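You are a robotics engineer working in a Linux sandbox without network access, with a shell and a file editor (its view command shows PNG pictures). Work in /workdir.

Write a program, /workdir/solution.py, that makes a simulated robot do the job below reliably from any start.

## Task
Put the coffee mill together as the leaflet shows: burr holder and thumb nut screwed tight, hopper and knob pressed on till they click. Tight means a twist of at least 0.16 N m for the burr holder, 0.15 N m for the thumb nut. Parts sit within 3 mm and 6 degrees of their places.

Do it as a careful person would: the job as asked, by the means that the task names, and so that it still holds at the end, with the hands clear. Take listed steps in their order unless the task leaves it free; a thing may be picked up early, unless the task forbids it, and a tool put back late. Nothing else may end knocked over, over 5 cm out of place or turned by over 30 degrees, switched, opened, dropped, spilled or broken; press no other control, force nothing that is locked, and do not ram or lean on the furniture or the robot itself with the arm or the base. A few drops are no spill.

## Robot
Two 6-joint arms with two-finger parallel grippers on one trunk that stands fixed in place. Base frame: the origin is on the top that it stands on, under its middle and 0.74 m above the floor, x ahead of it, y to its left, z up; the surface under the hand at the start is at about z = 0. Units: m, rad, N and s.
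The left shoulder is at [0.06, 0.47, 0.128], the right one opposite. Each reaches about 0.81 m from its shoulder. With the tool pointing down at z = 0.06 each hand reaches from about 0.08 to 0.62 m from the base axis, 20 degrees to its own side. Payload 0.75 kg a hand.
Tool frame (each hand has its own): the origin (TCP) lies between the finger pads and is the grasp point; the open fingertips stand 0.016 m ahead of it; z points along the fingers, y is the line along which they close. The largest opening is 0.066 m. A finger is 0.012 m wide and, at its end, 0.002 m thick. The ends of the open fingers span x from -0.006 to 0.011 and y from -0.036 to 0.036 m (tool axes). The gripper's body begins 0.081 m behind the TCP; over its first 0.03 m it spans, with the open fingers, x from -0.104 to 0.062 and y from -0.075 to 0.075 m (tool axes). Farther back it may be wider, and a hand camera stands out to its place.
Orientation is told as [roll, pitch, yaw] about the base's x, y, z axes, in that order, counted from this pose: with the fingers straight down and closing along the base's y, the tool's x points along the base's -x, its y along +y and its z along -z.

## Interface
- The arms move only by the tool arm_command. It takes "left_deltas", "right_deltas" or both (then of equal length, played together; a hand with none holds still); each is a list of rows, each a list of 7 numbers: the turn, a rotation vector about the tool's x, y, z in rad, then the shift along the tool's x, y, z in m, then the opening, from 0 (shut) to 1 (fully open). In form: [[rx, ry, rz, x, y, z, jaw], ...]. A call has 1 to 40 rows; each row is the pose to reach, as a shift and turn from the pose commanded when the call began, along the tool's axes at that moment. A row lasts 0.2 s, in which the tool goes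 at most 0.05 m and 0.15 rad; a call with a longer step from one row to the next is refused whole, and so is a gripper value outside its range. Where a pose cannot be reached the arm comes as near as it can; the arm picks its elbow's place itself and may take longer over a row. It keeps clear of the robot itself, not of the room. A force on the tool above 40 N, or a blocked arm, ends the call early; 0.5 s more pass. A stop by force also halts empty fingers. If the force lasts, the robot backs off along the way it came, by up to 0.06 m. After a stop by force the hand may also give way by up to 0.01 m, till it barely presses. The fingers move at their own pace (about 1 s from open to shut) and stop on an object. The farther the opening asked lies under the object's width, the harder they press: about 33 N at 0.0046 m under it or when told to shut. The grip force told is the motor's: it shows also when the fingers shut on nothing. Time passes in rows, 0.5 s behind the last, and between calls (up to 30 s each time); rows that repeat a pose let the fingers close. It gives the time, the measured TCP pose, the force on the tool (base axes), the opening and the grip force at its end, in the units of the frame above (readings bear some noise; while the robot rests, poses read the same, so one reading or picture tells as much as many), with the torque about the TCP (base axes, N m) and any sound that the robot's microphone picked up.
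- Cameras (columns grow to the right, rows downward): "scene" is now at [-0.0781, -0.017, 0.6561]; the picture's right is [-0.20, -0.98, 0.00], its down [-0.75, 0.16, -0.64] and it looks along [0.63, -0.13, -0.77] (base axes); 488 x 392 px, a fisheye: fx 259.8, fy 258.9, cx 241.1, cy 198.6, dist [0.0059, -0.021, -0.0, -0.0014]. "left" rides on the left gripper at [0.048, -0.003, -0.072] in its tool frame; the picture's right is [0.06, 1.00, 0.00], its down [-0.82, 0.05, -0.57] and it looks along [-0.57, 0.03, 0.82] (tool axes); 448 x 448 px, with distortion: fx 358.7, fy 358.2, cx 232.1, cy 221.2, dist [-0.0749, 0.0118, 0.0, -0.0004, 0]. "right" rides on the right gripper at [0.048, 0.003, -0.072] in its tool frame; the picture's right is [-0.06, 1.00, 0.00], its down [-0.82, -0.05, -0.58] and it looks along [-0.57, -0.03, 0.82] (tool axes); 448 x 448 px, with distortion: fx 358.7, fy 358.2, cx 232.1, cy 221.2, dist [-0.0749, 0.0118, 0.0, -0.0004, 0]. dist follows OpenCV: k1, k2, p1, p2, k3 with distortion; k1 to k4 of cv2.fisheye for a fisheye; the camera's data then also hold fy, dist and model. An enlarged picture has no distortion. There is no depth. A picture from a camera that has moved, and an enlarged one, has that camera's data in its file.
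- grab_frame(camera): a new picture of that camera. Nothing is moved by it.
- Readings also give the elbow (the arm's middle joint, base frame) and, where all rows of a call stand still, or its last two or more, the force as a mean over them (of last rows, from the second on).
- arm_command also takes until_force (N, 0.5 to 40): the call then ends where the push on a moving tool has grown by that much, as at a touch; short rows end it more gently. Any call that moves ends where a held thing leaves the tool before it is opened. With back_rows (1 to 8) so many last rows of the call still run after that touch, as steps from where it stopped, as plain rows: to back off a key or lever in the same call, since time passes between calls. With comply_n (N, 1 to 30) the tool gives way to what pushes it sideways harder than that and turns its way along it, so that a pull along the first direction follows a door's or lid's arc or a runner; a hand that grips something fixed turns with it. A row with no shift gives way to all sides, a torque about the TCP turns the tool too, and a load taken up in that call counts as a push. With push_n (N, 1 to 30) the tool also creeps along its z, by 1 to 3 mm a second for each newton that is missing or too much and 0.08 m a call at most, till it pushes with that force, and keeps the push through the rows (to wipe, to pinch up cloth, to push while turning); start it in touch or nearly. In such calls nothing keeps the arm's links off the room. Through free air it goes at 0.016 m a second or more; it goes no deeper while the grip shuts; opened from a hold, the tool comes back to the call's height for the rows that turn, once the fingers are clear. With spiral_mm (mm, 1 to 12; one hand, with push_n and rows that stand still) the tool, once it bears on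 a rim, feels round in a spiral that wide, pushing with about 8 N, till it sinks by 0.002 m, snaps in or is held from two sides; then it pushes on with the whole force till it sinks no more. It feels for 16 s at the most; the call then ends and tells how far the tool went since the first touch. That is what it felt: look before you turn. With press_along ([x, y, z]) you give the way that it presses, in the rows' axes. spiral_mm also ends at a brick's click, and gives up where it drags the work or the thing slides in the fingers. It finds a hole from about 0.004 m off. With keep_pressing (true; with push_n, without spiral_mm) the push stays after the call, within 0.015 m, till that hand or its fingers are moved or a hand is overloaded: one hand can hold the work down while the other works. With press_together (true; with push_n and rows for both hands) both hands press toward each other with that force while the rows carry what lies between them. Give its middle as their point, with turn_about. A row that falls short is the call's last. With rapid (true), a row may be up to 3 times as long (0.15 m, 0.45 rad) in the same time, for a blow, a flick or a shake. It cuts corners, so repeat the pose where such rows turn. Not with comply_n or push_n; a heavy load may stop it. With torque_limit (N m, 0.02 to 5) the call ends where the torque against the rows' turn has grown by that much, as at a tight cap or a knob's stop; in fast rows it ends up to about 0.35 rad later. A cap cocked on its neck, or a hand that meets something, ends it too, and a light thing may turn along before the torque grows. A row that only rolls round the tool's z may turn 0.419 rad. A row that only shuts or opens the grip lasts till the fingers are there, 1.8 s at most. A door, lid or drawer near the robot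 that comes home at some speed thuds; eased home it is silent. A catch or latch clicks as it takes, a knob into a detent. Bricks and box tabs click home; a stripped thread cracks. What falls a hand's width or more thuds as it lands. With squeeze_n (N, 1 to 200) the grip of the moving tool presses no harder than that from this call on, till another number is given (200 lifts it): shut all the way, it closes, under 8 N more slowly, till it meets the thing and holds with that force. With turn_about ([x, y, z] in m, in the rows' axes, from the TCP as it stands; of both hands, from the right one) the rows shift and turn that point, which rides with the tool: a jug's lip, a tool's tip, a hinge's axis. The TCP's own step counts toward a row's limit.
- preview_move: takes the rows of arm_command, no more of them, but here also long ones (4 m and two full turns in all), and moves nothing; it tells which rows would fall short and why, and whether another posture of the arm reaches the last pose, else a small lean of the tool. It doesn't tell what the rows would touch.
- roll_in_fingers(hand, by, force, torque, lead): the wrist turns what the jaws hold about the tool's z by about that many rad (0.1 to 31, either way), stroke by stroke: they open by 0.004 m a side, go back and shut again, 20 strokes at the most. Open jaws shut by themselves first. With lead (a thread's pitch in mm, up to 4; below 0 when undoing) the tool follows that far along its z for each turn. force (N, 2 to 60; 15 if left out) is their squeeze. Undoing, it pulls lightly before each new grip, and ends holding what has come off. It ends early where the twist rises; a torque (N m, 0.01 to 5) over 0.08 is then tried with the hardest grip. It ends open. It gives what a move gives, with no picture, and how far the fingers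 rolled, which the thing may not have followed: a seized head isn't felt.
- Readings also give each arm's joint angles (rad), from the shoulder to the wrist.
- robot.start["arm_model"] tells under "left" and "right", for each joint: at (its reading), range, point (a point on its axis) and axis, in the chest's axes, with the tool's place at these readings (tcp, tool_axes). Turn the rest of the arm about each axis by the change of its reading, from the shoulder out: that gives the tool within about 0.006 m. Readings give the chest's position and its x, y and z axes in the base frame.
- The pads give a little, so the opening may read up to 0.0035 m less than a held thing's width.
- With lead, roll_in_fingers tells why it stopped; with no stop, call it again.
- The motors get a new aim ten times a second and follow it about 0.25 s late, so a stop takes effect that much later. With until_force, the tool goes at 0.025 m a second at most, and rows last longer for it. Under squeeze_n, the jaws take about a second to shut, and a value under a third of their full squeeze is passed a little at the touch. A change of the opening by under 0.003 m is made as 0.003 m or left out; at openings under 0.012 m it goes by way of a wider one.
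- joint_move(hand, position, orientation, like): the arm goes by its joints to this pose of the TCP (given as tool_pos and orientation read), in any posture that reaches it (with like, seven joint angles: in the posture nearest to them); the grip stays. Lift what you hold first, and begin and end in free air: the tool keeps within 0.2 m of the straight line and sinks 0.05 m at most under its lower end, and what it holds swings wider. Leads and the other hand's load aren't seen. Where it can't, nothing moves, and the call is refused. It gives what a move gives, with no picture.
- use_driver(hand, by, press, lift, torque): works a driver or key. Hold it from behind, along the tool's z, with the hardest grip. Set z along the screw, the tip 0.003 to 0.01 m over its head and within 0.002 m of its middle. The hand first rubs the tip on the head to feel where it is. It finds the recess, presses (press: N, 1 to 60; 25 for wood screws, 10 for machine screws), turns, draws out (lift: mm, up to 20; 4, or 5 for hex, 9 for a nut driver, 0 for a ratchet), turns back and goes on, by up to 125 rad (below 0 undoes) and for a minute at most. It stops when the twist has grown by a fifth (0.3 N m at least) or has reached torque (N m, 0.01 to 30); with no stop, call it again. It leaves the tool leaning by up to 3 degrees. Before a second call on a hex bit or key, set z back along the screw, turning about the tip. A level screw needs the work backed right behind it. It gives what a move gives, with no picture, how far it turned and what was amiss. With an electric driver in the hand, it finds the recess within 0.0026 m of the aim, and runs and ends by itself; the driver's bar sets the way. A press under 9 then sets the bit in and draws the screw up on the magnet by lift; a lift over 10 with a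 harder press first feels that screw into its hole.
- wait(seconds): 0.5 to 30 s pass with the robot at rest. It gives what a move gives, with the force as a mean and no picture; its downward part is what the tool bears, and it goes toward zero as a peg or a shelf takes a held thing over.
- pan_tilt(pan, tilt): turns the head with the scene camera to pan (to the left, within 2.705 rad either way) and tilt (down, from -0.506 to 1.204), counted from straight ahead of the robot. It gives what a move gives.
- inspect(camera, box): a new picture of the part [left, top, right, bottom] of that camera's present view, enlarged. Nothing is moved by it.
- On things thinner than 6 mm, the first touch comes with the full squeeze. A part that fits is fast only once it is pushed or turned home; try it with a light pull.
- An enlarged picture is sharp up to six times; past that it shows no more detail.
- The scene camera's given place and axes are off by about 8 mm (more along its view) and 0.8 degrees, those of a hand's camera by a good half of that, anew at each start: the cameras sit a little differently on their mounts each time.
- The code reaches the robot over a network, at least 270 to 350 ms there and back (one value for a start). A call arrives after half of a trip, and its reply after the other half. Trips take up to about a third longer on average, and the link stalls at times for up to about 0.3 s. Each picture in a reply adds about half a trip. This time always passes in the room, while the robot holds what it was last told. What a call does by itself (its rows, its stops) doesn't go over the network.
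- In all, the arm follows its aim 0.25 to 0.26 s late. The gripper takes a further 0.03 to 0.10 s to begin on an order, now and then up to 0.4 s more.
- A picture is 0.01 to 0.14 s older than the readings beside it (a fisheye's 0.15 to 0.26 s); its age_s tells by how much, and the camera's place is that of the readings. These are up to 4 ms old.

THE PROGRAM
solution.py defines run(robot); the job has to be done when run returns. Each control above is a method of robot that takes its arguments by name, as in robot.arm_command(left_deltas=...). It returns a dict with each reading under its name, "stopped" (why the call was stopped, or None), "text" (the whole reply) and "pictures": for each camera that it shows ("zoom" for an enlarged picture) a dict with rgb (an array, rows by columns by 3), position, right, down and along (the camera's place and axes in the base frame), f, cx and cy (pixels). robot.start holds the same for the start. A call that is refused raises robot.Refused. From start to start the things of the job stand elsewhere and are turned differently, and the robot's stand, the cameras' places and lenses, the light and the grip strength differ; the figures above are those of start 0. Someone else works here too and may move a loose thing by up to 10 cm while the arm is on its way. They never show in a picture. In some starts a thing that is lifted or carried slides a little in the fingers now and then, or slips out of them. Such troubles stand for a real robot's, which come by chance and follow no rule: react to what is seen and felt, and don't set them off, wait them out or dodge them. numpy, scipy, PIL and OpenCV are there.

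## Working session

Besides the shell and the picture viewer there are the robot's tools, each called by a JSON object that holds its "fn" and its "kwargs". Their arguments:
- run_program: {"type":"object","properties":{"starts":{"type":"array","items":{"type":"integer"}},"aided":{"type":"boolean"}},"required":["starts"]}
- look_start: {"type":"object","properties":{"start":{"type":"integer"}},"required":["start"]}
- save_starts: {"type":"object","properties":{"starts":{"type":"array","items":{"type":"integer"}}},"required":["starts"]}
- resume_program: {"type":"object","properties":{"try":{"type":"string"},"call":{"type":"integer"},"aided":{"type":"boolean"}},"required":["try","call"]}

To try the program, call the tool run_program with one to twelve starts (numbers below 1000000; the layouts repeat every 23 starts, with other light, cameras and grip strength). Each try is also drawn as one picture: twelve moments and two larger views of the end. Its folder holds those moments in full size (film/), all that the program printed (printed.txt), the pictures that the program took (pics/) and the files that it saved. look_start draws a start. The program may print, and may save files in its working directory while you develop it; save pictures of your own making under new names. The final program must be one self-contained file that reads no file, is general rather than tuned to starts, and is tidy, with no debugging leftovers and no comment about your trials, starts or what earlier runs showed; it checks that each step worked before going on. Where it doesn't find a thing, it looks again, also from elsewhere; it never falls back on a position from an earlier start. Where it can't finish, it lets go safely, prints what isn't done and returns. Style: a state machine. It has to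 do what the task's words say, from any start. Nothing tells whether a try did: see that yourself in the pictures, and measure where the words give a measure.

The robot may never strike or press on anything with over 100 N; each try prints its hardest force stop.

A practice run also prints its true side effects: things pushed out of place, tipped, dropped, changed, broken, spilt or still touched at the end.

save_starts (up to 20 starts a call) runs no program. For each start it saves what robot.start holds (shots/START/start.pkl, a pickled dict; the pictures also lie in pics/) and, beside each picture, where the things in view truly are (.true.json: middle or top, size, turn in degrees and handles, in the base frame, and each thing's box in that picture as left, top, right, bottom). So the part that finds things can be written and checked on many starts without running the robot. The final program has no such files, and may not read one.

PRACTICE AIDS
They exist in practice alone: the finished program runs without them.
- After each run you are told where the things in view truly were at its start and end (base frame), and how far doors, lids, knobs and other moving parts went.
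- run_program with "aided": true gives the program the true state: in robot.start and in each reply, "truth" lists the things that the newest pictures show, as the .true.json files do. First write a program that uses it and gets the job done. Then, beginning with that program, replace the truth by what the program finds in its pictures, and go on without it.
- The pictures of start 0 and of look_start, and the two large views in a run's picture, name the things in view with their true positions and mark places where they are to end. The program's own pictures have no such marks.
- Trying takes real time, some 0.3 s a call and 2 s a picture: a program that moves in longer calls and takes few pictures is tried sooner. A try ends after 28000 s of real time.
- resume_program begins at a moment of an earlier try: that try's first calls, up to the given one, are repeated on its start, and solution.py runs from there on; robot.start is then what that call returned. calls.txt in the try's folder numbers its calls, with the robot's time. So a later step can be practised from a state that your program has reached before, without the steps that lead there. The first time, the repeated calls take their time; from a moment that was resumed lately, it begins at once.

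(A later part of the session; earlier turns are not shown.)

```bash
cd /workdir; cat src/50_bench.py
```

```text
# ---------------------------------------------------------------- parts

@dataclass
class Spec:
    """How a part is held and where it goes, in mm and degrees. Heights on the base are those of the part's foot."""
    tips: float  # height of the fingertips on the part
    width: float  # between the pads when it is held
    opening: float  # of the fingers on their way to it
    base: str  # the part that it goes on
    marks: tuple  # the parts to see it against
    gates: tuple  # heights at which it has to be lined up
    rest: float  # height when it is put on
    seat: float  # height when it is fastened
    skew: float = 90  # how far the grip may be turned from the part's x
    key: float = 0  # it fits every so many degrees (0: any way round)
    period: float = 0  # it looks the same every so many degrees (0: it is round)
    x: float = 0  # of its place on the base
    stray: float = 7  # put on, it lies no farther than this from its place
    sag: float = 5  # and leans no more than this


SPECS = {
    'jar': Spec(63, 48.5, 66, '', (), (2,), 0, 0, stray=30),
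    'holder': Spec(18.5, 48.6, 66, 'jar', ('jar',), (72,), 65, 59, skew=50, period=180),
    'spindle': Spec(40, 9.5, 36, 'holder', ('holder',), (29,), 17, 17, period=90),
    'ring': Spec(13.5, 38.4, 54, 'holder', ('holder', 'spindle'), (100, 29), 17, 17, skew=35, key=180, period=180),
    'hopper': Spec(30, 57.8, 66, 'holder', ('holder', 'spindle'), (100, 58, 33), 18.3, 17.2),
    'crank': Spec(3, 17.9, 40, 'spindle', ('hopper', 'spindle'), (83, 70), 58, 58, skew=0, key=90, period=360, sag=14),
    'nut': Spec(3.5, 22.6, 38, 'spindle', ('hopper', 'crank', 'spindle'), (83,), 76, 70, sag=15),
    'knob': Spec(17, 26.6, 48, 'crank', ('crank',), (26,), 10, 6.3, x=79.6, sag=10),
}


@dataclass
class Fall:
    """How a part that has fallen over lies and is gripped, in mm and degrees."""
    waist: tuple  # the point between the pads
    lies: tuple = ((90, 0, 0), (180, 0, 0))  # its turns out of the upright
    rising: tuple = (2, 1)  # of these axes, the first that lies level is the next to be raised


FALLS = {
    'jar': Fall((0, 0, 30)),
    'holder': Fall((0, 0, 9)),
    'spindle': Fall((0, 0, 26), ((97, 0, 0),)),
    'ring': Fall((0, 0, 11)),
    'hopper': Fall((0, 0, 25)),
    'crank': Fall((35, 0, 3), ((90, 0, 0), (-90, 0, 0), (0, 189, 0), (0, -90, 0)), (0, 2)),
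    'nut': Fall((0, 0, 7)),
    'knob': Fall((0, 0, 21), ((79, 0, 0), (180, 0, 0))),
}
TIP_FROM, TIP_TO = -38 * DEG, 52 * DEG


class Part(Frame):
    """A part of the mill. It hangs on nothing while it lies about, else on a tool or on its base."""

    def __init__(self, belief, name, base):
        super().__init__(belief, None, Pose(), slack())
        self.name, self.spec, self.fall, self.base = name, SPECS[name], FALLS[name], base
        self.width, self.height = self.spec.width * MM, SHAPES[name].cloud[:, 2].max()
        self.taken_at, self.fitted, self.upset, self.not_at = None, False, False, []

    def found(self, pose, doubt):
        self.shape = SHAPES[self.name]
        self.place(None, pose, doubt)

    def forget(self):
        self.shape = None
        self.place(None, self.pose(), slack())

    def cloud(self):
        return self.pose().world(SHAPES[self.name].cloud)

    def shake(self, share=1.0):
        """Allows for how it may have shifted since the last look."""
        if self.parent is None and self.upset:
            self.loosen(share * slack(0.3, 0.2, 0.4, 0.5))
        elif self.parent is None or self.fitted and self.name == 'jar':
            self.loosen(share * slack(0.3, 0, 0, 0.5))
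        elif self.fitted:
            self.loosen(share * (slack(0.05, 0, 0.15, 0.7) if self.name in ('spindle', 'crank') else slack(spin=0.3)))
        else:
            self.loosen(share * slack(0.25, 0.3, 0.4, 0.5))

    def seating(self):
        """Its pose over its place on the base."""
        return (self.base.pose().inverse() @ self.pose()).shifted([-self.spec.x * MM, 0, 0])

    def over_place(self, height, spin):
        return self.base.pose() @ Pose(about_z(spin), (self.spec.x * MM, 0, height))

    def fallen(self):
        return self.pose().lean > 45 * DEG

    def stance(self):
        """The frame in which grips are given; on a fallen part it is level, and its x shows the end to be raised."""
        pose = self.pose()
        if not self.fallen():
            return pose.upright() if self.parent or pose.lean < 4 * DEG else pose
        waist = pose.world(np.multiply(self.fall.waist, MM))
        rising = next(pose.R[:, k] for k in self.fall.rising if abs(pose.R[2, k]) < 0.7)
        return Pose(about_z(bearing(rising)), (*waist[:2], max(waist[2], self.cloud()[:, 2].min() + 9 * MM)))

    def grip(self, spin, pitch=0.0, aside=0.0):
        """The tool's pose on the part; aside shifts the pads along the tool's x."""
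        height = 0 if self.fallen() else self.spec.tips + 4 + 5 * np.sin(pitch)
        return hand_pose(height * MM * UP, spin, pitch) @ Pose(p=(-aside, 0, 4 * MM - TIP))

    def spins(self, step):
        """The turns of the hand at which it can grip the part."""
        round_and_upside_down = self.name != 'crank' and self.pose().lean > 135 * DEG
        skew = 90 if round_and_upside_down else 0 if self.fallen() else self.spec.skew
        return [spin * DEG for spin in range(0, 360, step) if abs(wrap(spin, 180)) <= skew]


# ------------------------------------------------------ handling the parts

WORK_AREA_DEPTH = 0.48
TRAY_FLOOR, TRAY_RIM, TRAY_AREA = 4 * MM, 12 * MM, 0.18 ** 2


class Bench:
    """Two arms, the belief about the parts, and the ways to look at, take and carry them."""

    def __init__(self, robot):
        self.link, self.belief = Link(robot), Belief()
        self.arms = self.link.arms = [Arm(self.belief, self.link, side) for side in ('left', 'right')]
        self.spot, self.parts = Frame(self.belief, None, Pose(), slack()), {}
        for name, spec in SPECS.items():
            self.parts[name] = Part(self.belief, name, self.parts.get(spec.base, self.spot))
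        self.rims = np.zeros((0, 3))

    def other(self, arm):
        return self.arms[arm is self.arms[0]]

    def loose_parts(self):
        return [part for part in self.parts.values() if part.parent is None]

    def mill(self):
        return [part for part in self.parts.values() if part.fitted]

    # Looking

    def fit_all(self, view, parts):
        """Fits the parts to the picture, the plainly seen ones first; gives the agreement of each."""
        waiting = list(parts)
        for needed in (GOOD_AGREEMENT, LEAST_AGREEMENT)[len(parts) < 2:]:
            for part in list(waiting):
                before = self.belief.snapshot()
                if view.seek(part) > needed:
                    waiting.remove(part)
                else:
                    self.belief.restore(before)
        return np.array([0.0 if part in waiting else view.agreement(part) for part in parts])

    def confirm(self, view, parts):
        """Gives those of the parts that the picture shows, if need be allowing that they or the camera have moved."""
        dev_before(self)  #DEV
        parts = [part for part in parts if len(view.edges(part)[0]) > 45 or view.share_shown(part) > 0.7]
        before, weights = self.belief.snapshot(), np.sqrt([len(view.edges(part)[0]) for part in parts])
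        scores = self.fit_all(view, parts)
        dev_scores(parts, scores, weights)  #DEV
        if np.any(scores < GOOD_AGREEMENT):
            narrow = self.belief.snapshot()
            self.belief.restore(before)
            for part in self.parts.values():
                if part.fitted or part in parts:
                    part.shake(10)
            if view.camera.parent:
                view.camera.parent.loosen(1.5 * PLAY)
            wide = self.fit_all(view, parts)
            gain = weights @ (np.maximum(wide, LEAST_AGREEMENT) - np.maximum(scores, LEAST_AGREEMENT)) / weights.sum()
            dev_scores(parts, wide, weights, gain)  #DEV
            if gain > 0.04:
                scores = wide
            else:
                self.belief.restore(narrow)
        return [part for part, score in zip(parts, scores) if score > LEAST_AGREEMENT]

    def find_spin(self, view, part):
        """Tries the part at every turn about its axis, and takes the one that the picture shows."""
        start, scores = part.value, []
        spins = np.arange(0, part.spec.period, 2) * DEG
        for spin in spins:
            part.value = start @ Pose(about_z(spin))
            _, pixels, normals = view.edges(part, 3.0)
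            scores.append(view.match(pixels[None], normals, view.grain)[0] if len(pixels) > 10 else 0)
        spin = wrap(spins[np.argmax(scores)], part.spec.period * DEG)
        dev_spin(part, spin, scores)  #DEV
        part.value = start
        if max(scores) > max(scores[:3] + scores[-2:]) + 0.01:
            part.value = start @ Pose(about_z(spin))
            part.loosen(slack(0.5, 0, 0, 4))
            view.fit([part])

    def study(self, arm, parts, margin=6 * MM):
        """Looks at these parts with the arm's camera and corrects the belief; gives those that were seen."""
        view = arm.camera.look(np.vstack([part.cloud() for part in parts]), margin)
        for part in self.parts.values():
            part.shake()
        seen = self.confirm(view, parts)
        dev_view(self, view, parts)  #DEV
        return seen

    def calibrate_camera(self, arm):
        """Finds where the camera sits on the hand, from the fingers in its picture."""
        view, start, results = arm.camera.look(), self.belief.snapshot(), []
        for depth in (0, 8 * MM, -8 * MM, 15 * MM, -15 * MM):
            arm.camera.nudge(np.r_[depth * arm.camera.nominal.axis, 0, 0, 0])
            results.append((view.seek(arm.tool, tries=6), self.belief.snapshot()))
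            dev_score(arm.tool, results[-1][0])  #DEV
            self.belief.restore(start)
            if results[-1][0] > 0.93:
                break
        score, best = max(results, key=lambda result: result[0])
        if score < LEAST_AGREEMENT:
            raise Trouble(f'the {arm.side} camera does not show its fingers')
        self.belief.restore(best)
        dev_view(self, view, [arm.tool])  #DEV

    def looking_pose(self, arm, point, yaw, down, distance):
        """The tool's pose at which the camera looks at point, towards yaw and so far below the horizon."""
        tilt = np.arcsin(-arm.camera.nominal.axis[0])
        R = hand_pose(point, yaw, np.pi / 2 - down - tilt).R
        return self.within_reach(arm, Pose(R, point - R @ arm.camera.value.world([0, 0, distance])))

    # Moving

    def obstacles(self, *skipped):
        clouds = [body.pose().world(body.shape.cloud) for body in self.belief.bodies() if body not in skipped]
        return np.vstack([self.rims, *clouds])

    def moving_cloud(self, arm):
        """The hand and its load, in the tool's frame."""
        load = [arm.load.value.world(arm.load.shape.cloud)] if arm.load else []
        return np.vstack([arm.tool.shape.cloud[::2], *load])

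    def within_reach(self, arm, pose):
        """The pose, drawn towards the arm's shoulder as far as it has to be."""
        inwards = level(bearing(arm.shoulder - pose.p))
        for back in np.arange(0, 0.2, 0.005):
            if all(arm.angles_for(pose.shifted((back - spare) * inwards)) is not None for spare in (3 * MM, 0)):
                return pose.shifted(back * inwards)
        raise Trouble(f'the {arm.side} hand cannot get near {np.round(pose.p, 3)}')

    def raised(self, arm, pose, rise):
        """The pose, raised by this much or as far as the arm can."""
        for height in np.arange(rise, 0, -0.02):
            with suppress(Trouble):
                return self.within_reach(arm, pose.shifted(height * UP))
        return pose

    def travel(self, arm, goal):
        """Takes the tool to goal by the lowest arch that keeps clear of the parts and the other hand."""
        start, cloud, others = arm.tool.pose(), self.moving_cloud(arm), cKDTree(self.obstacles(arm.tool, arm.load))
        if np.linalg.norm(goal.p - start.p) < 3 * MM and np.allclose(goal.R, start.R, atol=0.02):
            return

        def gap(pose):
            return min(0.03, others.query(pose.world(cloud), distance_upper_bound=0.03)[0].min())

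        ends, ways = [(end.p, gap(end) - 3 * MM) for end in (start, goal)], []
        for height in max(start.p[2], goal.p[2]) + np.arange(0, 0.13, 0.025):
            corners = [self.raised(arm, end, height - end.p[2]) for end in (start, goal) if end.p[2] < height - 8 * MM]
            path = arm.path([*corners, goal], 0.03)
            spare = min(gap(pose) - min(0.025, *(room + 0.2 * np.linalg.norm(pose.p - p) for p, room in ends))
                        for pose in map(arm.tool_at, path))
            ways.append((spare, path))
            if spare > 0:
                break
        spare, path = max(ways, key=lambda way: way[0])
        dev_log(self, 'travel', arm.side, len(ways), round(spare * 1000, 1), ps(goal))  #DEV
        if spare < -12 * MM:
            raise Trouble(f'the {arm.side} hand has no free way to {np.round(goal.p, 3)}')
        arm.follow(path)

    def withdraw(self, arm):
        """Draws the hand straight out from among the parts."""
        tool, others = arm.tool.pose(), self.obstacles(arm.load, *(a.tool for a in self.arms))
        near = others[np.linalg.norm((others - tool.p)[:, :2], axis=1) < 0.05]
        if len(near) and arm.is_level():
            arm.go(tool.shifted(-0.055 * tool.axis), push=0)
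        elif len(near):
            rise = near[:, 2].max() + 14 * MM - tool.world(self.moving_cloud(arm))[:, 2].min()
            if rise > 3 * MM:
                arm.go(self.raised(arm, tool, rise), step=0.01, push=0)

    def move(self, arm, goal):
        """Travels to goal; a change between a level and a downward hand is made beside the work."""
        if arm.is_level() != (goal.axis[2] > -0.4):
            yaw = -50 * DEG * arm.sign
            stages = [hand_pose(arm.shoulder * [1, 1, 0] + 0.27 * level(yaw) + 0.22 * UP, yaw, 35 * DEG),
                      level_pose(arm.shoulder * [1, 1, 0] + 0.34 * level(yaw) + 0.2 * UP, yaw, 0)]
            here, there = stages[::-1] if arm.is_level() else stages
            self.travel(arm, here)
            arm.swing(arm.angles_for(there))
        self.travel(arm, goal)

    def rest(self, arm):
        self.move(arm, hand_pose((0.32, 0.3 * arm.sign, 0.25), -0.6 * arm.sign))

    def watch(self, arm):
        """Takes the hand to where its camera sees the mill from the side."""
        arm.jaw, middle = 1.0, (self.mill() or [self.spot])[0].pose().p + 0.1 * UP
        self.move(arm, self.looking_pose(arm, middle, bearing(middle - arm.shoulder), 20 * DEG, 0.27))

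    # Taking and letting go

    def yard(self, arm, part):
        """A place and heading on the bare table at which the arm has room to tip a fallen part up."""
        others, options = cKDTree(self.obstacles(part, *(arm.tool for arm in self.arms))), []
        for x, y, yaw in product((0.1, 0.14), (0.17, 0.23), np.arange(0, 360, 30) * DEG):
            poses = [hand_pose((x, y * arm.sign, z), yaw + spin, pitch) for z in (0.02, 0.1)
                     for spin, pitch in ((np.pi, 0), (-0.3, TIP_FROM), (0.3, TIP_FROM), (0, TIP_TO))]
            if arm.reaches(*poses):
                gap = min(others.query(pose.world(OPEN_HAND.cloud[::4]))[0].min() for pose in poses)
                options.append((gap, Pose(about_z(yaw), (x, y * arm.sign, 0))))
        return max(options, key=lambda option: option[0])[1]

    def grips(self, arm, part):
        """The grips to choose from, each with its cost. A fallen part is taken aslant only where it can be tipped."""
        if not part.fallen():
            return [(part.grip(spin, pitch * DEG, 2 * MM), pitch / 12) for spin in part.spins(15) for pitch in (0, 15, 30)]
        in_yard = self.yard(arm, part).inverse() @ part.stance()
        aslant = [spin for spin in part.spins(15) if abs(wrap(in_yard.yaw + spin)) < 0.3
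                  and np.linalg.norm(in_yard.p[:2]) < 0.04 and (spin == 0 or len(part.spins(15)) > 2)]
        return ([(part.grip(spin, TIP_FROM, 3 * MM), 0) for spin in aslant]
                + [(part.grip(spin, 0, 3 * MM), 10) for spin in part.spins(15)])

    def plan_grip(self, part, arms, lowest=0.0):
        """The arm, and its tool's pose on the part, that take it with room to spare and within reach.

        Where a tray's rim leaves no room, the fingertips stay above the rim.
        """
        stance, cloud, options = part.stance(), hand_shape(part.spec.opening * MM).cloud, []
        others = self.obstacles(part, *(arm.tool for arm in self.arms))
        others = cKDTree(others[others[:, 2] > lowest])
        for arm in arms:
            out = (stance.p - arm.shoulder) * [1, 1, 0]
            for grip, cost in self.grips(arm, part):
                grip = grip.shifted(max(0, lowest - (stance @ grip).world(cloud)[:, 2].min()) * UP)
                tool, above = stance @ grip, self.over_part(part, grip, 10 * MM)
                gap = min(others.query(pose.world(cloud), distance_upper_bound=0.02)[0].min()
                          for pose in (tool, tool.towards(above, 0.5)))
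                cost += (max(0, 15 * MM - gap) / (4 * MM)) ** 2 + np.linalg.norm(out) / 0.08
                cost += max(0, tool.world(cloud)[:, 0].max() - WORK_AREA_DEPTH) / 0.02
                cost += 0.3 * abs(wrap(tool.yaw + np.pi - bearing(out)))
                if gap > 4.5 * MM:
                    options.append((cost, arm, grip, (tool, above.shifted(8 * MM * unit(out)))))
        for _, arm, grip, poses in sorted(options, key=lambda option: option[0]):
            if arm.reaches(*poses):
                return arm, grip
        if lowest < TRAY_RIM:
            return self.plan_grip(part, arms, TRAY_RIM + 0.5 * MM)
        raise Trouble(f'no hand can take the {part.name}')

    def over_part(self, part, grip, clear):
        """The tool's pose above its grip on the part, the fingertips this far over the part's top."""
        stance = part.stance()
        rise = stance.local(part.cloud())[:, 2].max() + clear - grip.world(OPEN_HAND.cloud)[:, 2].min()
        return stance @ grip.shifted(rise * UP)

    def hover(self, arm, part, grip, clear=0.04):
        arm.jaw = part.spec.opening * MM / FULL_OPENING
        self.move(arm, self.within_reach(arm, self.over_part(part, grip, clear)))

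    def take(self, arm, part, grip):
        """From above the part: lines the fingers up, lowers them round it and shuts them."""
        arm.go(self.over_part(part, grip, 6 * MM))
        for _ in range(3):
            if not self.study(arm, [part]):
                if part.parent is None:
                    part.forget()
                raise Trouble(f'the {part.name} is not under the {arm.side} hand')
            goal = self.over_part(part, grip, 6 * MM)
            if np.linalg.norm((goal.p - arm.tool.pose().p)[:2]) < 1.5 * MM:
                break
            arm.go(goal)
        arm.go(part.stance() @ grip, step=0.008)
        self.study(arm, [part])
        self.shut_on(arm, part, grip)

    def shut_on(self, arm, part, grip):
        arm.settle(part.stance() @ grip)
        dev_miss(self, arm, part.stance() @ grip, 'grip')  #DEV
        arm.open(0)
        dev_log(self, 'width', part.name, arm.width, self.link.reply[arm.side + '_gripper_force'])  #DEV
        if arm.width < 3 * MM or not part.fallen() and abs(arm.width - part.width) > 2.5 * MM:
            arm.open(part.spec.opening * MM)
            raise Trouble(f'the {arm.side} hand has missed the {part.name}')
        arm.load, arm.load_width = part, arm.width

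    def let_go(self, arm, base, opening=None):
        """Takes the strain off the held part and opens the fingers; from now on it hangs on base."""
        part = arm.load
        arm.press(0)
        arm.load = None
        if part.parent is arm.tool:
            part.attach(base, slack())
        part.loosen(slack(0.7, 0.7, 0.7, 2))
        arm.open(opening or part.spec.opening * MM)
```

```bash
cd /workdir; cat src/60_finder.py
```

```text
# ------------------------------------------------------ finding the parts

TABLE = (0.04, -0.58), (0.5, 0.58)
SURE_AGREEMENT = 0.58
COLOURS = {'jar': (117, 112, 101), 'holder': (32, 33, 29), 'spindle': (88, 85, 69), 'ring': (144, 137, 114),
           'hopper': (78, 30, 17), 'crank': (98, 98, 92), 'nut': (79, 67, 19), 'knob': (84, 58, 32)}


def colour_distance(seen, known):
    """How far a colour is from a known one; light and camera alone make up to about 1.5."""
    a, b = (np.log(np.array([r / g, b / g, r + g + b])) for r, g, b in np.add([seen, known], 4.0))
    return np.linalg.norm((a - b) / np.r_[0.11 + 0.17 * np.abs(b[:2]), 0.5])


class Finder:
    """Finds the trays and the loose parts, with the head's camera or a hand's."""

    def __init__(self, bench):
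        self.bench, self.belief, self.head, self.outlines = bench, bench.belief, None, []

    def aim_head(self):
        link = self.bench.link
        link.call('pan_tilt', pan=-0.2, tilt=1.0)
        picture = link.call('grab_frame', camera='scene')['pictures']['scene']
        self.head = Camera(self.belief, link, 'scene', None, Pose(), picture, slack(10, 12, 0.9, 0.9))

    def find_trays(self):
        view = self.head.look()
        red, green, blue = np.moveaxis(view.smooth, 2, 0)
        mask = (green > 1.2 * red + 3) & (green > 1.15 * blue + 3)
        self.outlines = []
        for contour in cv2.findContours(mask.astype(np.uint8), cv2.RETR_EXTERNAL, cv2.CHAIN_APPROX_NONE)[0]:
            pixels = cv2.convexHull(contour)[:, 0].astype(float)
            area = cv2.contourArea(view.on_level(pixels, TRAY_RIM)[:, :2].astype(np.float32))
            if 0.6 * TRAY_AREA < area < 1.5 * TRAY_AREA:
                self.outlines.append((view, pixels))
        dev_view(self.bench, view, [])  #DEV

    def trays(self):
        """The corners of each tray's rim."""
        boxes = [cv2.boxPoints(cv2.minAreaRect(view.on_level(pixels, TRAY_RIM)[:, :2].astype(np.float32)))
                 for view, pixels in self.outlines]
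        return [np.c_[box, np.full(4, TRAY_RIM)] for box in boxes]

    def rims(self):
        """Points along the outer and the inner edge of the trays' rims."""
        squares = [tray.mean(0) + share * (tray - tray.mean(0)) for tray in self.trays() for share in (1, 0.94)]
        return np.vstack([np.zeros((0, 3))] + [between(s[i - 1], s[i], 4 * MM) for s in squares for i in range(4)])

    def floor(self, point):
        inside = any(cv2.pointPolygonTest(tray[:, :2].astype(np.float32), tuple(point[:2]), False) > 0
                     for tray in self.trays())
        return TRAY_FLOOR if inside else 0.0

    def survey(self):
        """Looks with the head's camera where a part was dropped, at the trays and at the table, till all are found."""
        loose = self.bench.loose_parts()
        dropped = [part.pose().p * [1, 1, 0] for part in loose if part.upset and not part.shape]
        trays = [tray.mean(0) for tray in self.trays()]
        table = [np.array([x, y, 0]) for y in (-0.12, 0.12, -0.36, 0.36) for x in (0.34, 0.14)]
        for middles in filter(None, (dropped, trays, table)):
            self.review(*(self.head.look(middle + circle(0.14, 0.02, 0.05)[0]) for middle in middles))
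            if all(part.shape for part in loose):
                break

    def peer(self, arm, point, radius, aside=0.0):
        """Looks round this point from above with the arm's camera; near the shoulder, the hand keeps in front of it."""
        out = (point - arm.shoulder)[:2]
        yaw = bearing(out) - arm.sign * (aside + 70 * DEG * (np.linalg.norm(out) < 0.33))
        self.bench.move(arm, self.bench.looking_pose(arm, point, yaw, 65 * DEG, 0.32))
        self.review(arm.camera.look(point + circle(radius, 0, 0.05)[0]))

    def scout(self, part):
        """Looks for a part that the head does not show with the hands' cameras."""
        for arm in self.bench.arms:
            for x, y in ((0.36, 0.28), (0.33, 0.08), (0.14, 0.14)):
                if part.shape is None:
                    self.peer(arm, np.array([x, y * arm.sign, 0]), 0.2)
            self.bench.rest(arm)

    def find_mill(self, arm):
        """Finds the mill again after it has been moved: roughly with the head's camera, then with this hand's."""
        bench, mill = self.bench, self.bench.mill()
        for hand in bench.arms:
            bench.rest(hand)
        mill[0].loosen(slack(50))
        view = self.head.look(mill[0].pose().p + circle(0.18, 0.05, 0.05)[0])
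        found = bench.confirm(view, sorted(mill, key=lambda part: -part.width * part.height))
        dev_view(bench, view, mill)  #DEV
        mill[0].loosen(slack(3))
        bench.watch(arm)
        if not found or not bench.study(arm, mill, 0.02):
            raise Trouble('the mill is nowhere to be seen')
        for part in mill:
            if part.spec.period:
                bench.find_spin(arm.camera.look(part.cloud(), 6 * MM), part)

    def review(self, *views):
        """Confirms the loose parts that the pictures should show, and searches them for the missing ones."""
        bench, seen = self.bench, []
        for view in views:
            shown = [part for part in bench.loose_parts() if part.shape and view.share_shown(part) > 0.7]
            confirmed = bench.confirm(view, shown)
            for part in shown:
                if part in confirmed:
                    seen.append((view, part))
                else:
                    part.forget()
        finds = [(*self.trial(view, part, pose), view, part)
                 for part in bench.loose_parts() if not part.shape for view in views
                 for lie in ((0, 0, 0), *part.fall.lies * part.upset) for pose in self.hunt(view, part, lie)]
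        dev_finds(bench, finds)  #DEV
        for score, pose, view, part in sorted(finds, key=lambda find: -find[0]):
            cloud = pose.world(SHAPES[part.name].cloud)
            apart = cKDTree(bench.obstacles()).query(cloud)[0].mean() > 8 * MM
            mistaken = view.camera is self.head and sum(np.linalg.norm(cloud.mean(0) - p) < 0.03 for p in part.not_at) > 1
            if score > SURE_AGREEMENT and apart and not mistaken and not part.shape:
                part.found(pose, slack(100, 2, 2, 5) if part.upset else slack(100, 0.2, 0.1, 5))
                view.fit([part])
                seen.append((view, part))
        for view, part in seen:
            if part.shape and part.spec.period:
                bench.find_spin(view, part)
        for part in bench.loose_parts():
            part.loosen(slack(1.5))
        for view in views:  #DEV
            dev_view(bench, view, bench.loose_parts())  #DEV

    def resting(self, part, pose):
        """The pose, at the height at which the part touches the table or a tray."""
        cloud = pose.world(SHAPES[part.name].cloud)
        return pose.shifted((self.floor(cloud.mean(0)) - cloud[:, 2].min()) * UP)

    def trial(self, view, part, pose):
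        """How well the part agrees with the picture near this pose, and where; the belief stays as it was."""
        before, may_lean = self.belief.snapshot(), part.upset and view.camera is not self.head
        self.belief.cov *= 0
        part.found(pose, slack(4, 2, 5, 5) if may_lean else slack(4, 1, 0.3, 5))
        score, fitted = view.seek(part, tries=2) if view.share_shown(part) > 0.8 else 0.0, part.pose()
        if score > LEAST_AGREEMENT:
            colour = COLOURS['holder' if part.name == 'jar' and pose.lean > 135 * DEG else part.name]  # its foot is dark
            score -= 0.1 * max(0, colour_distance(view.colour(part), colour) - 1.5)
            score -= 0.15 * (part.name in ('nut', 'knob'))  # so few edges are easily mistaken
        part.forget()
        self.belief.restore(before)
        score += 0.05 * part.upset * pose.axis @ part.pose().axis  # in doubt, it still points the way it did
        flat = turn_between(fitted.R @ pose.R[2], UP)
        return score, self.resting(part, fitted if flat[2, 2] < np.cos(4 * DEG) else Pose(flat @ fitted.R, fitted.p))

    def hunt(self, view, part, lie):
        """The few poses on the table at which the edges of the part, lying this way, fit the picture best."""
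        shape, grain, finds = SHAPES[part.name], view.strange_grain(), []
        lying = turn(np.multiply(lie, DEG))
        cloud = shape.cloud @ lying.T
        foot = np.r_[cloud.mean(0)[:2], cloud[:, 2].min()]
        period = 360 if abs(lying[2, 2]) < 0.99 else part.spec.period * (part.upset or part.name == 'crank')
        for us, vs in product(*(np.array_split(np.arange(0, size, 4.0), 4) for size in view.size)):
            places = view.on_level(np.array(list(product(us, vs))), TRAY_FLOOR / 2)
            places = places[np.all((places[:, :2] > TABLE[0]) & (places[:, :2] < TABLE[1]), axis=1)]
            for yaw in range(0, period + 1, 8) if len(places) else ():
                turned = Pose(about_z(yaw * DEG)) @ Pose(lying, -foot)
                pose = turned.shifted(places.mean(0))
                eye = pose.local(view.pose().p)
                points, tangents = shape.outline(eye, 4 * MM)
                keep = np.flatnonzero(~shape.hides(points, eye))
                keep = keep[::len(keep) // 50 + 1]
                pixels = view.pixel((places[:, None] + turned.world(points[keep])).reshape(-1, 3))
                normals = view.normals(pose, points[keep], tangents[keep])[1]
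                scores = view.match(pixels.reshape(len(places), -1, 2), normals, grain)
                finds.append((scores.max(), turned.shifted(places[scores.argmax()])))
        poses = []
        for _, pose in sorted(finds, key=lambda find: -find[0]):
            if len(poses) < (6 if part.upset else 3) and all(np.linalg.norm(pose.p - other.p) > 8 * MM for other in poses):
                poses.append(pose)
        return [self.resting(part, pose) for pose in poses]
```

```bash
cd /workdir; sed -n 1,250p src/70_job.py
```

```text
# --------------------------------------------------------------- the job

@dataclass
class Thread:
    pitch: float  # mm
    push: float  # N, while it runs
    hold: float  # N, while it is tightened; this keeps the jar from turning on the table
    opening: float  # mm, between the strokes


THREADS = {'holder': Thread(4, 13, 26, 62), 'nut': Thread(1, 2, 2, 36)}
SEAT_TWIST, TIGHT_TWIST = 0.18, 0.23
TOUCH = 18  # N, more than the joints' friction shows
MOST_SETBACKS = 12
PIN = np.array([SPECS['knob'].x * MM, 0, 0])
State = Enum('State', 'START SEARCH CALIBRATE PREPARE PICK INSERT CHECK FASTEN FINISH '
                      'RECOVER EXAMINE SET_DOWN GIVE_UP END')
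CARRYING = State.SET_DOWN, State.INSERT


class Job:
    """The state machine. Each state is a method that gives the next state or raises Trouble."""

    def __init__(self, robot):
        self.bench = Bench(robot)
        self.finder, self.link, self.parts = Finder(self.bench), self.bench.link, self.bench.parts
        self.to_do, self.uncalibrated = list(self.parts.values()), list(self.bench.arms)
        self.worker, self.helper = self.bench.arms
        self.state, self.failed, self.setbacks, self.grip, self.fastened = State.START, None, 0, None, False

    @property
    def part(self):
        return self.to_do[0]

    def run(self):
        while self.state is not State.END:
            dev_state(self)  #DEV
            try:
                self.state = getattr(self, self.state.name.lower())()
            except (Trouble, ArithmeticError, LookupError, ValueError) as trouble:
                dev_trace(trouble)  #DEV
                self.state = self.retry(State.RECOVER, trouble)

    def retry(self, state, reason):
        """Goes on with this state after a setback, unless there have been too many."""
        print(f'{self.state.name.lower()}: {reason}')
        dev_log(self.bench, 'TROUBLE', reason)  #DEV
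        self.setbacks += 1
        if self.state is State.GIVE_UP:
            return State.END
        if self.state is not State.RECOVER:
            self.failed = self.state
        return state if self.setbacks <= MOST_SETBACKS else State.GIVE_UP

    # States

    def start(self):
        """Takes the hands out of the head's view and finds the trays."""
        for arm in self.bench.arms:
            arm.swing(arm.q)
        for arm in self.bench.arms:
            self.bench.rest(arm)
        if self.finder.head is None:
            self.finder.aim_head()
        self.finder.find_trays()
        return State.SEARCH

    def search(self):
        """Finds the loose parts."""
        for arm in self.bench.arms:
            self.bench.rest(arm)
        self.finder.survey()
        if self.part.shape is None:
            self.finder.scout(self.part)
        if self.part.shape is None:
            self.part.upset = True
            raise Trouble(f'the {self.part.name} is nowhere to be seen')
        return State.CALIBRATE if self.uncalibrated else State.EXAMINE if self.part.upset else State.PREPARE

    def calibrate(self):
        """Learns where each hand and its camera truly are, then picks the place to build the mill."""
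        bench = self.bench
        while self.uncalibrated:
            arm = self.uncalibrated[0]
            bench.calibrate_camera(arm)
            known = [part for part in bench.loose_parts() if part.shape]
            nearest = min(known, key=lambda part: np.linalg.norm(part.pose().p - arm.shoulder)).pose().p
            group = [part for part in known if np.linalg.norm(part.pose().p - nearest) < 0.16]
            group.sort(key=lambda part: -part.width)
            middle = np.mean([part.pose().p for part in group], 0)
            for aside, down in ((0, 70), (-70, 60), (70, 60)):
                yaw = bearing(middle - arm.shoulder) + aside * DEG
                bench.travel(arm, bench.looking_pose(arm, middle, yaw, down * DEG, 0.26))
                if not bench.study(arm, group, 0.03):
                    raise Trouble(f'the {arm.side} camera shows none of the parts')
            bench.rest(arm)
            self.uncalibrated.pop(0)
        bench.rims = self.finder.rims()
        others = cKDTree(bench.obstacles(*(arm.tool for arm in bench.arms))[:, :2])
        spots = np.array([(x, y, 0) for x in (160, 155, 150, 145) for y in range(-30, 31, 10)]) * MM
        cost = np.linalg.norm(spots - (0.16, 0, 0), axis=1) + 5 * np.maximum(0.04 - others.query(spots[:, :2])[0], 0)
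        bench.spot.place(None, Pose(p=spots[cost.argmin()]), slack())
        return State.PREPARE

    def prepare(self):
        """Chooses the hand for the part; the other one watches. Nut and knob need the crank where it can get at it."""
        bench, part = self.bench, self.part
        if part.shape is None:
            return State.SEARCH
        self.worker, self.grip = bench.plan_grip(part, [self.worker] if part.parent else bench.arms)
        self.helper, self.fastened = bench.other(self.worker), False
        bench.watch(self.helper)
        if part.name == 'nut' and part.parent is None:
            self.aim_crank(self.parts['crank'], bearing(self.helper.shoulder - self.parts['jar'].pose().p))
        elif part.name == 'knob' and part.parent is None:
            self.aim_crank(self.parts['nut'], 0.0)
        return State.PICK

    def pick(self):
        """Goes over the part, makes sure that nothing has been moved, and takes it."""
        bench, arm, part = self.bench, self.worker, self.part
        known = [loose for loose in bench.loose_parts() if loose.shape]
        bench.hover(arm, part, self.grip)
        self.finder.review(arm.camera.look())
        gone = [loose.name for loose in known if loose.shape is None]
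        if gone:
            return self.retry(State.SEARCH, f'not in its place any more: {", ".join(gone)}')
        self.grip = bench.plan_grip(part, [arm])[1]
        bench.hover(arm, part, self.grip)
        part.taken_at = part.pose() if part.parent is None else part.taken_at
        bench.take(arm, part, self.grip)
        part.attach(arm.tool, slack(1, 0.5, 0.8, 2))
        bench.study(arm, [part])
        return State.SET_DOWN if part.fallen() else State.INSERT

    def insert(self):
        """Carries the part to the mill, lines it up with both cameras and lowers it into its place."""
        bench, arm, part, spec = self.bench, self.worker, self.part, self.part.spec
        bench.withdraw(arm)
        spin = self.choose_spin()
        bench.travel(arm, self.holding(spec.gates[0] * MM + 14 * MM, spin))
        part.loosen(slack(2, 2, 4, 4))
        if part.name == 'crank':
            part.base.loosen(slack(spin=15))
        if not self.look():
            return self.retry(State.SET_DOWN, f'the {part.name} has turned in the {arm.side} hand')
        self.link.heard = ''
        for gate in spec.gates:
            self.line_up((gate + 3) * MM, spin)
            if gate != spec.gates[-1]:
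                self.lower((gate - 3) * MM, spin)
        for height in between(np.array(spec.gates[-1] + 3.0), np.array(spec.rest - 0.5), 5.5)[1:]:
            self.lower(height * MM, spin)
        bench.let_go(arm, part.base)
        part.loosen(slack(0, 1.5, 6 if part.name == 'crank' else 1.5))
        bench.withdraw(arm)
        return State.CHECK

    def check(self):
        """Looks how the part sits, and decides whether to take it again, fasten it or go on."""
        part, spec = self.part, self.part.spec
        if part.parent is not part.base:
            return State.PREPARE
        if not self.look():
            part.forget()
            raise Trouble(f'the {part.name} is not on the mill')
        if spec.period:
            self.bench.find_spin(self.worker.camera.look(part.cloud(), 6 * MM), part)
        seating = part.seating()
        height, aside = seating.p[2] / MM, np.linalg.norm(seating.p[:2]) / MM
        dev_log(self.bench, 'SEATING', part.name, self.fastened, ps(seating))  #DEV
        amiss = aside > spec.stray or height > spec.rest + 3.5 or seating.lean > spec.sag * DEG
        if amiss and not self.fastened:
            return self.retry(State.PREPARE, f'the {part.name} does not sit right')
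        if self.fastened and height > spec.seat + 2.5:
            self.fastened = False
            raise Trouble(f'the {part.name} stands {height - spec.seat:.1f} mm over its seat')
        if spec.seat < spec.rest and not self.fastened:
            return State.FASTEN
        self.note_fitted(self.to_do.pop(0))
        self.setbacks, self.fastened = 0, False
        return State.PREPARE if self.to_do else State.FINISH

    def fasten(self):
        {'holder': self.screw, 'hopper': self.press_hopper, 'nut': self.screw_nut, 'knob': self.pinch_knob}[
            self.part.name]()
        self.fastened = True
        return State.CHECK

    def recover(self):
        """Frees the hands after a setback and looks for the mill; only a part being carried stays in the fingers."""
        bench = self.bench
        for arm in (self.worker, self.helper):
            if arm.load and self.failed not in CARRYING:
                bench.let_go(arm, arm.load.base)
            elif not arm.load:
                arm.open(FULL_OPENING if arm.is_level() or not self.to_do else max(arm.width, self.part.spec.opening * MM))
            bench.withdraw(arm)
        if self.uncalibrated:
            return State.START
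        bench.watch(self.helper)
        if bench.mill() and not bench.study(self.helper, bench.mill()):
            self.finder.find_mill(self.helper)
        if self.worker.load:
            return self.failed
        if self.failed is State.INSERT and not self.part.shape and np.linalg.norm(self.part.seating().p[:2]) < 0.02:
            # It has slipped out right over its place, and may have fallen into it.
            self.part.found(self.part.over_place(self.part.spec.rest * MM, self.part.seating().yaw), slack())
            self.part.attach(self.part.base, slack(2, 5, 4, 10))
        return State.CHECK if self.to_do else State.FINISH

    def examine(self):
        """Has a close look at a part that may have fallen over, to tell how it lies."""
        part, middle = self.part, self.part.cloud().mean(0)
        arm = min(self.bench.arms, key=lambda arm: np.linalg.norm(middle - arm.shoulder))
        part.forget()
        self.finder.peer(arm, middle, 0.1, len(part.not_at) % 2 * 40 * DEG)
        if part.shape is None:
            part.not_at.append(middle)
            return self.retry(State.SEARCH, f'the {part.name} is not where it seemed to be')
        return State.PREPARE

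    def set_down(self):
        """Lays the held part in the yard; if it has been taken aslant there, it is tipped up by a quarter turn."""
        bench, arm, part = self.bench, self.worker, self.part
        pitch = -np.arcsin(self.grip.R[2, 0])
        turned = abs(pitch) < 0.1 and self.grip.R[0, 0] > 0
        tool = bench.yard(arm, part) @ hand_pose((0, 0, 0), np.pi * turned, TIP_TO if pitch < -0.1 else pitch)

        def over_table(cloud, clear):
            return tool.shifted((clear - tool.world(cloud)[:, 2].min()) * UP)

        arm.go(bench.raised(arm, arm.tool.pose(), 0.03), step=0.01, push=0)
        bench.travel(arm, over_table(bench.moving_cloud(arm), 0.05))
        part.loosen(slack(2, 2, 4, 4))
        if bench.study(arm, [part]):
            arm.go(over_table(bench.moving_cloud(arm), 6 * MM))
            goal = over_table(bench.moving_cloud(arm), -1 * MM)
        else:
            goal = over_table(arm.tool.shape.cloud, 3 * MM)
        arm.go(goal, step=0.004, push=0, until_force=TOUCH)
        dev_log(bench, 'set down', ps(part.pose()), dev_force(bench, arm))  #DEV
        part.upset = True
        bench.let_go(arm, None)
        bench.withdraw(arm)
        return self.retry(State.EXAMINE, f'the {part.name} has to be taken anew')

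    def finish(self):
        """Takes the hands away and has a last look at the whole mill."""
        outer = [self.parts[name] for name in ('hopper', 'holder', 'crank', 'nut', 'knob')]
```

```bash
cd /workdir; sed -n 251,480p src/70_job.py
```

```text
        seen = set()
        for arm in (self.helper, self.worker):
            self.bench.watch(arm)
            seen.update(self.bench.study(arm, outer))
        for arm in self.bench.arms:
            self.bench.rest(arm)
        missing = [part.name for part in outer if part not in seen]
        print(f'Not seen in place at the end: {", ".join(missing)}' if missing else 'The mill is put together.')
        return State.END

    def give_up(self):
        """Says what is left to do, puts a held part back and takes the hands away."""
        print('Not done:', ', '.join(part.name for part in self.to_do) or 'the last look')
        bench, arm = self.bench, self.worker
        if arm.load and self.failed in CARRYING:
            goal = arm.load.taken_at @ arm.load.value.inverse()
            bench.withdraw(arm)
            bench.travel(arm, bench.raised(arm, goal, 0.04))
            arm.go(goal, step=0.008, push=0)
        if arm.load:
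            bench.let_go(arm, None)
        for arm in (self.worker, self.helper):
            bench.withdraw(arm)
            bench.rest(arm)
        return State.END

    # Putting a part on

    def look(self):
        """Looks at the part and at what it goes on with both hands' cameras; tells whether the part was seen."""
        marks = self.marks()
        seen = {part for arm in (self.helper, self.worker) for part in self.bench.study(arm, marks + [self.part])}
        if marks and seen.isdisjoint(marks):
            raise Trouble('the mill is not in its place')
        return self.part in seen

    def marks(self):
        return [self.parts[name] for name in self.part.spec.marks]

    def holding(self, height, spin):
        """The tool's pose that holds the part at this height over its place."""
        return self.part.over_place(height, spin) @ self.part.value.inverse()

    def choose_spin(self):
        """The part's turn on its base at which the hand's camera looks across the helper's view."""
        spec, arm = self.part.spec, self.worker
        spins = np.arange(0, 360, spec.key or 15) * DEG
        for spin in sorted(spins, key=lambda s: self.holding(0, s).R[0, 0]):
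            if arm.reaches(*(self.holding(z * MM, spin) for z in (spec.gates[0] + 16, spec.seat)), roll=ROLL_RANGE - 0.2):
                return spin
        raise Trouble(f'the {arm.side} hand cannot bring the {self.part.name} to the mill')

    def line_up(self, height, spin):
        for attempt in range(7):
            self.worker.go(self.holding(height, spin), step=0.01)
            self.worker.settle(self.holding(height, spin), 0.5 * MM)
            self.look()
            seating = self.part.seating()
            dev_log(self.bench, 'line_up', round(height / MM), ps(seating), 'want', round(spin / DEG))  #DEV
            error = max(np.linalg.norm(seating.p[:2]) / (0.45 * MM), abs(seating.p[2] - height) / (1.5 * MM),
                        seating.lean / (1.2 * DEG), abs(wrap(seating.yaw - spin)) / (2 * DEG) * bool(self.part.spec.key))
            if error < 1 + 0.25 * attempt:
                return
        raise Trouble(f'the {self.part.name} will not line up')

    def lower(self, height, spin):
        for push in (0, 2):
            self.worker.go(self.holding(height, spin), step=0.003, push=push)
            self.bench.study(self.helper, self.marks() + [self.part])
            dev_log(self.bench, 'lower', round(height / MM, 1), ps(self.part.seating()), dev_force(self.bench, self.worker))  #DEV
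            if self.part.seating().p[2] < height + 3.5 * MM:
                return
        raise Trouble(f'the {self.part.name} does not go in')

    def note_fitted(self, part):
        """A fitted part sits true on its base; only the jar may stand anywhere, and the crank sags at first."""
        seating = part.seating()
        across, lean = {'jar': (100, 0.05), 'spindle': (0.3, 0.5), 'crank': (0.3, 20)}.get(part.name, (0.2, 0.2))
        part.tie(Pose(seating.upright().R, np.array([part.spec.x, 0, part.spec.seat]) * MM), slack(across, 0.1, lean, 90))
        part.fitted = True

    # Fastening

    def grip_for_turning(self, part, angle):
        """The wrist's roll and the grip on a part of the mill from which it can best be turned clockwise by angle."""
        arm = self.worker
        options = [(arm.angles_for(part.stance() @ grip), grip) for grip in map(part.grip, part.spins(5))]
        options = [(arm.roll_sign * q[5], grip) for q, grip in options if q is not None and abs(q[5]) < ROLL_RANGE]
        if not options:
            raise Trouble(f'the {arm.side} hand cannot reach the {part.name}')
        return min(options, key=lambda option: abs(option[0] + angle / 2))

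    def take_on_mill(self, part, grip):
        self.bench.hover(self.worker, part, grip, 0.02)
        self.bench.take(self.worker, part, grip)

    def aim_crank(self, handle, heading):
        """Turns the spindle, by the crank's hub or by the nut, till the crank points this way."""
        bench, arm, crank, spindle = self.bench, self.worker, self.parts['crank'], self.parts['spindle']
        for _ in range(3):
            angle = wrap(crank.pose().yaw - heading)
            if abs(angle) < 7 * DEG:
                return
            self.take_on_mill(handle, self.grip_for_turning(handle, angle)[1])
            before = arm.rolled
            arm.roll(np.clip(before + angle, -ROLL_RANGE, ROLL_RANGE) - before, 0.15, 0.12)
            spindle.nudge([0, 0, 0, 0, 0, before - arm.rolled])
            spindle.loosen(slack(0, 0, 1, 3))
            bench.let_go(arm, spindle)
            self.note_fitted(handle)
            crank.loosen(slack(0, 0.3, 2))
            bench.withdraw(arm)
            for eye in (self.helper, arm):
                bench.study(eye, [self.parts['hopper'], crank])
        raise Trouble('the crank does not turn')

    def screw(self):
        """Screws the part down stroke by stroke till the twist rises at its seat, and tightens it."""
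        bench, arm, part, thread = self.bench, self.worker, self.part, THREADS[self.part.name]
        self.take_on_mill(part, self.grip_for_turning(part, 2 * ROLL_RANGE)[1])
        for _ in range(int((part.spec.rest - part.spec.seat) / thread.pitch) + 6):
            turns_left, before = (part.seating().p[2] / MM - part.spec.seat) / thread.pitch, arm.rolled
            arm.press(thread.push)
            seated = arm.roll(ROLL_RANGE - 0.1 - before, 0.3 if turns_left > 2 else 0.08, SEAT_TWIST)
            dev_log(bench, 'stroke', seated, round(turns_left, 2), round(arm.rolled - before, 2), dev_force(bench, arm))  #DEV
            tight = seated and self.tighten(thread)
            turned = arm.rolled - before
            part.nudge([0, 0, -np.clip(turned / (2 * np.pi), 0, max(turns_left, 0)) * thread.pitch * MM, 0, 0, -turned])
            part.loosen(slack(spin=10 if seated else 2))
            self.parts['jar'].loosen(slack(3 if seated else 1))
            self.parts['spindle'].loosen(slack(0, 0, 0.5, 6 if seated else 3))
            bench.let_go(arm, part.base, thread.opening * MM)
            if tight:
                return bench.withdraw(arm)
            roll, grip = self.grip_for_turning(part, 2 * ROLL_RANGE)
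            arm.roll(roll - arm.rolled)
            if not self.look():
                raise Trouble(f'the {part.name} is not on its thread')
            dev_log(bench, 'regrip', ps(part.seating()))  #DEV
            bench.shut_on(arm, part, grip)
        raise Trouble(f'the {part.name} does not come tight')

    def tighten(self, thread):
        """Turns on very slowly; tells whether the part has held more than the twist that makes it tight."""
        arm = self.worker
        room = min(0.6, ROLL_RANGE + 0.05 - arm.rolled)
        if room < 0.1:
            return False
        arm.press(thread.hold)
        before = arm.rolled  #DEV
        tight = arm.roll(room, 0.02, TIGHT_TWIST)
        dev_log(self.bench, 'tighten', tight, round(arm.rolled - before, 3), dev_force(self.bench, arm))  #DEV
        return tight

    def press_hopper(self):
        """Presses on the hopper's rim with the fingertips, harder and harder, till it clicks."""
        arm, part = self.worker, self.part

        def on_rim(clear):
            return hand_pose(part.pose().world((part.height + clear + TIP) * UP), self.setbacks * 0.7 % np.pi)

        arm.open(52 * MM)
        arm.go(on_rim(4 * MM))
        self.look()
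        arm.settle(on_rim(2 * MM))
        arm.go(on_rim(-0.5 * MM), step=0.002, push=0)
        for force in (8, 16, 19, 22, 25, 28, 31, 34):
            if not self.clicked():
                arm.press(force)
                dev_log(self.bench, 'press', force, dev_force(self.bench, arm), self.link.heard)  #DEV
        arm.press(0)
        self.bench.withdraw(arm)
        if not self.clicked():
            raise Trouble('the hopper has not clicked')

    def clicked(self):
        return 'snap' in self.link.heard or 'click' in self.link.heard

    def reach_crank(self, pose_at, opening, parts):
        """Brings the helper's level fingers to the crank's end; pose_at gives their pose so far short of it."""
        arm = self.helper
        arm.jaw = opening / FULL_OPENING
        self.bench.move(arm, pose_at(0.06))
        for short in (0.04, 0.032):
            if self.parts['crank'] not in self.bench.study(arm, parts):
                raise Trouble(f'the {arm.side} camera does not show the crank')
            arm.go(pose_at(short))
        arm.go(pose_at(0), step=0.008)
        self.bench.study(arm, parts)
        arm.settle(pose_at(0), 1 * MM)
        dev_miss(self.bench, arm, pose_at(0), 'level')  #DEV

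    def screw_nut(self):
        """The helper's fingers stand on both sides of the crank's end, so that the spindle cannot turn along."""
        crank = self.parts['crank']

        def beside_disc(short):
            out = crank.pose().yaw
            return level_pose(crank.pose().world(PIN + 8 * MM * UP) + short * level(out), out + np.pi, 0)

        self.reach_crank(beside_disc, 36 * MM, [self.parts['hopper'], crank])
        self.screw()
        self.helper.open(FULL_OPENING)
        self.bench.withdraw(self.helper)
        crank.loosen(slack(0, 0.5, 3))
        self.bench.watch(self.helper)

    def pinch_knob(self):
        """The helper squeezes knob and crank together between its fingers, which puts no load on the mill."""
        crank, knob, arm = self.parts['crank'], self.part, self.helper

        def round_knob(short):
            out = crank.pose().yaw + arm.sign * np.pi / 2
            middle = crank.pose().world(PIN + (knob.spec.seat * MM + knob.height + 1 * MM) / 2 * UP)
            return level_pose(middle + (short + 5 * MM) * level(out), out + np.pi, arm.sign * np.pi / 2)

        self.bench.rest(self.worker)
        self.reach_crank(round_knob, FULL_OPENING, [crank, knob])
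        arm.open(0)
        dev_log(self.bench, 'pinch', arm.width, self.link.heard)  #DEV
        arm.open(FULL_OPENING)
        self.bench.withdraw(arm)
        knob.loosen(slack(0.3, 2, 1))
        self.bench.watch(self.worker)
        if not self.clicked():
            raise Trouble('the knob has not clicked')


def run(robot):
    Job(robot).run()
```

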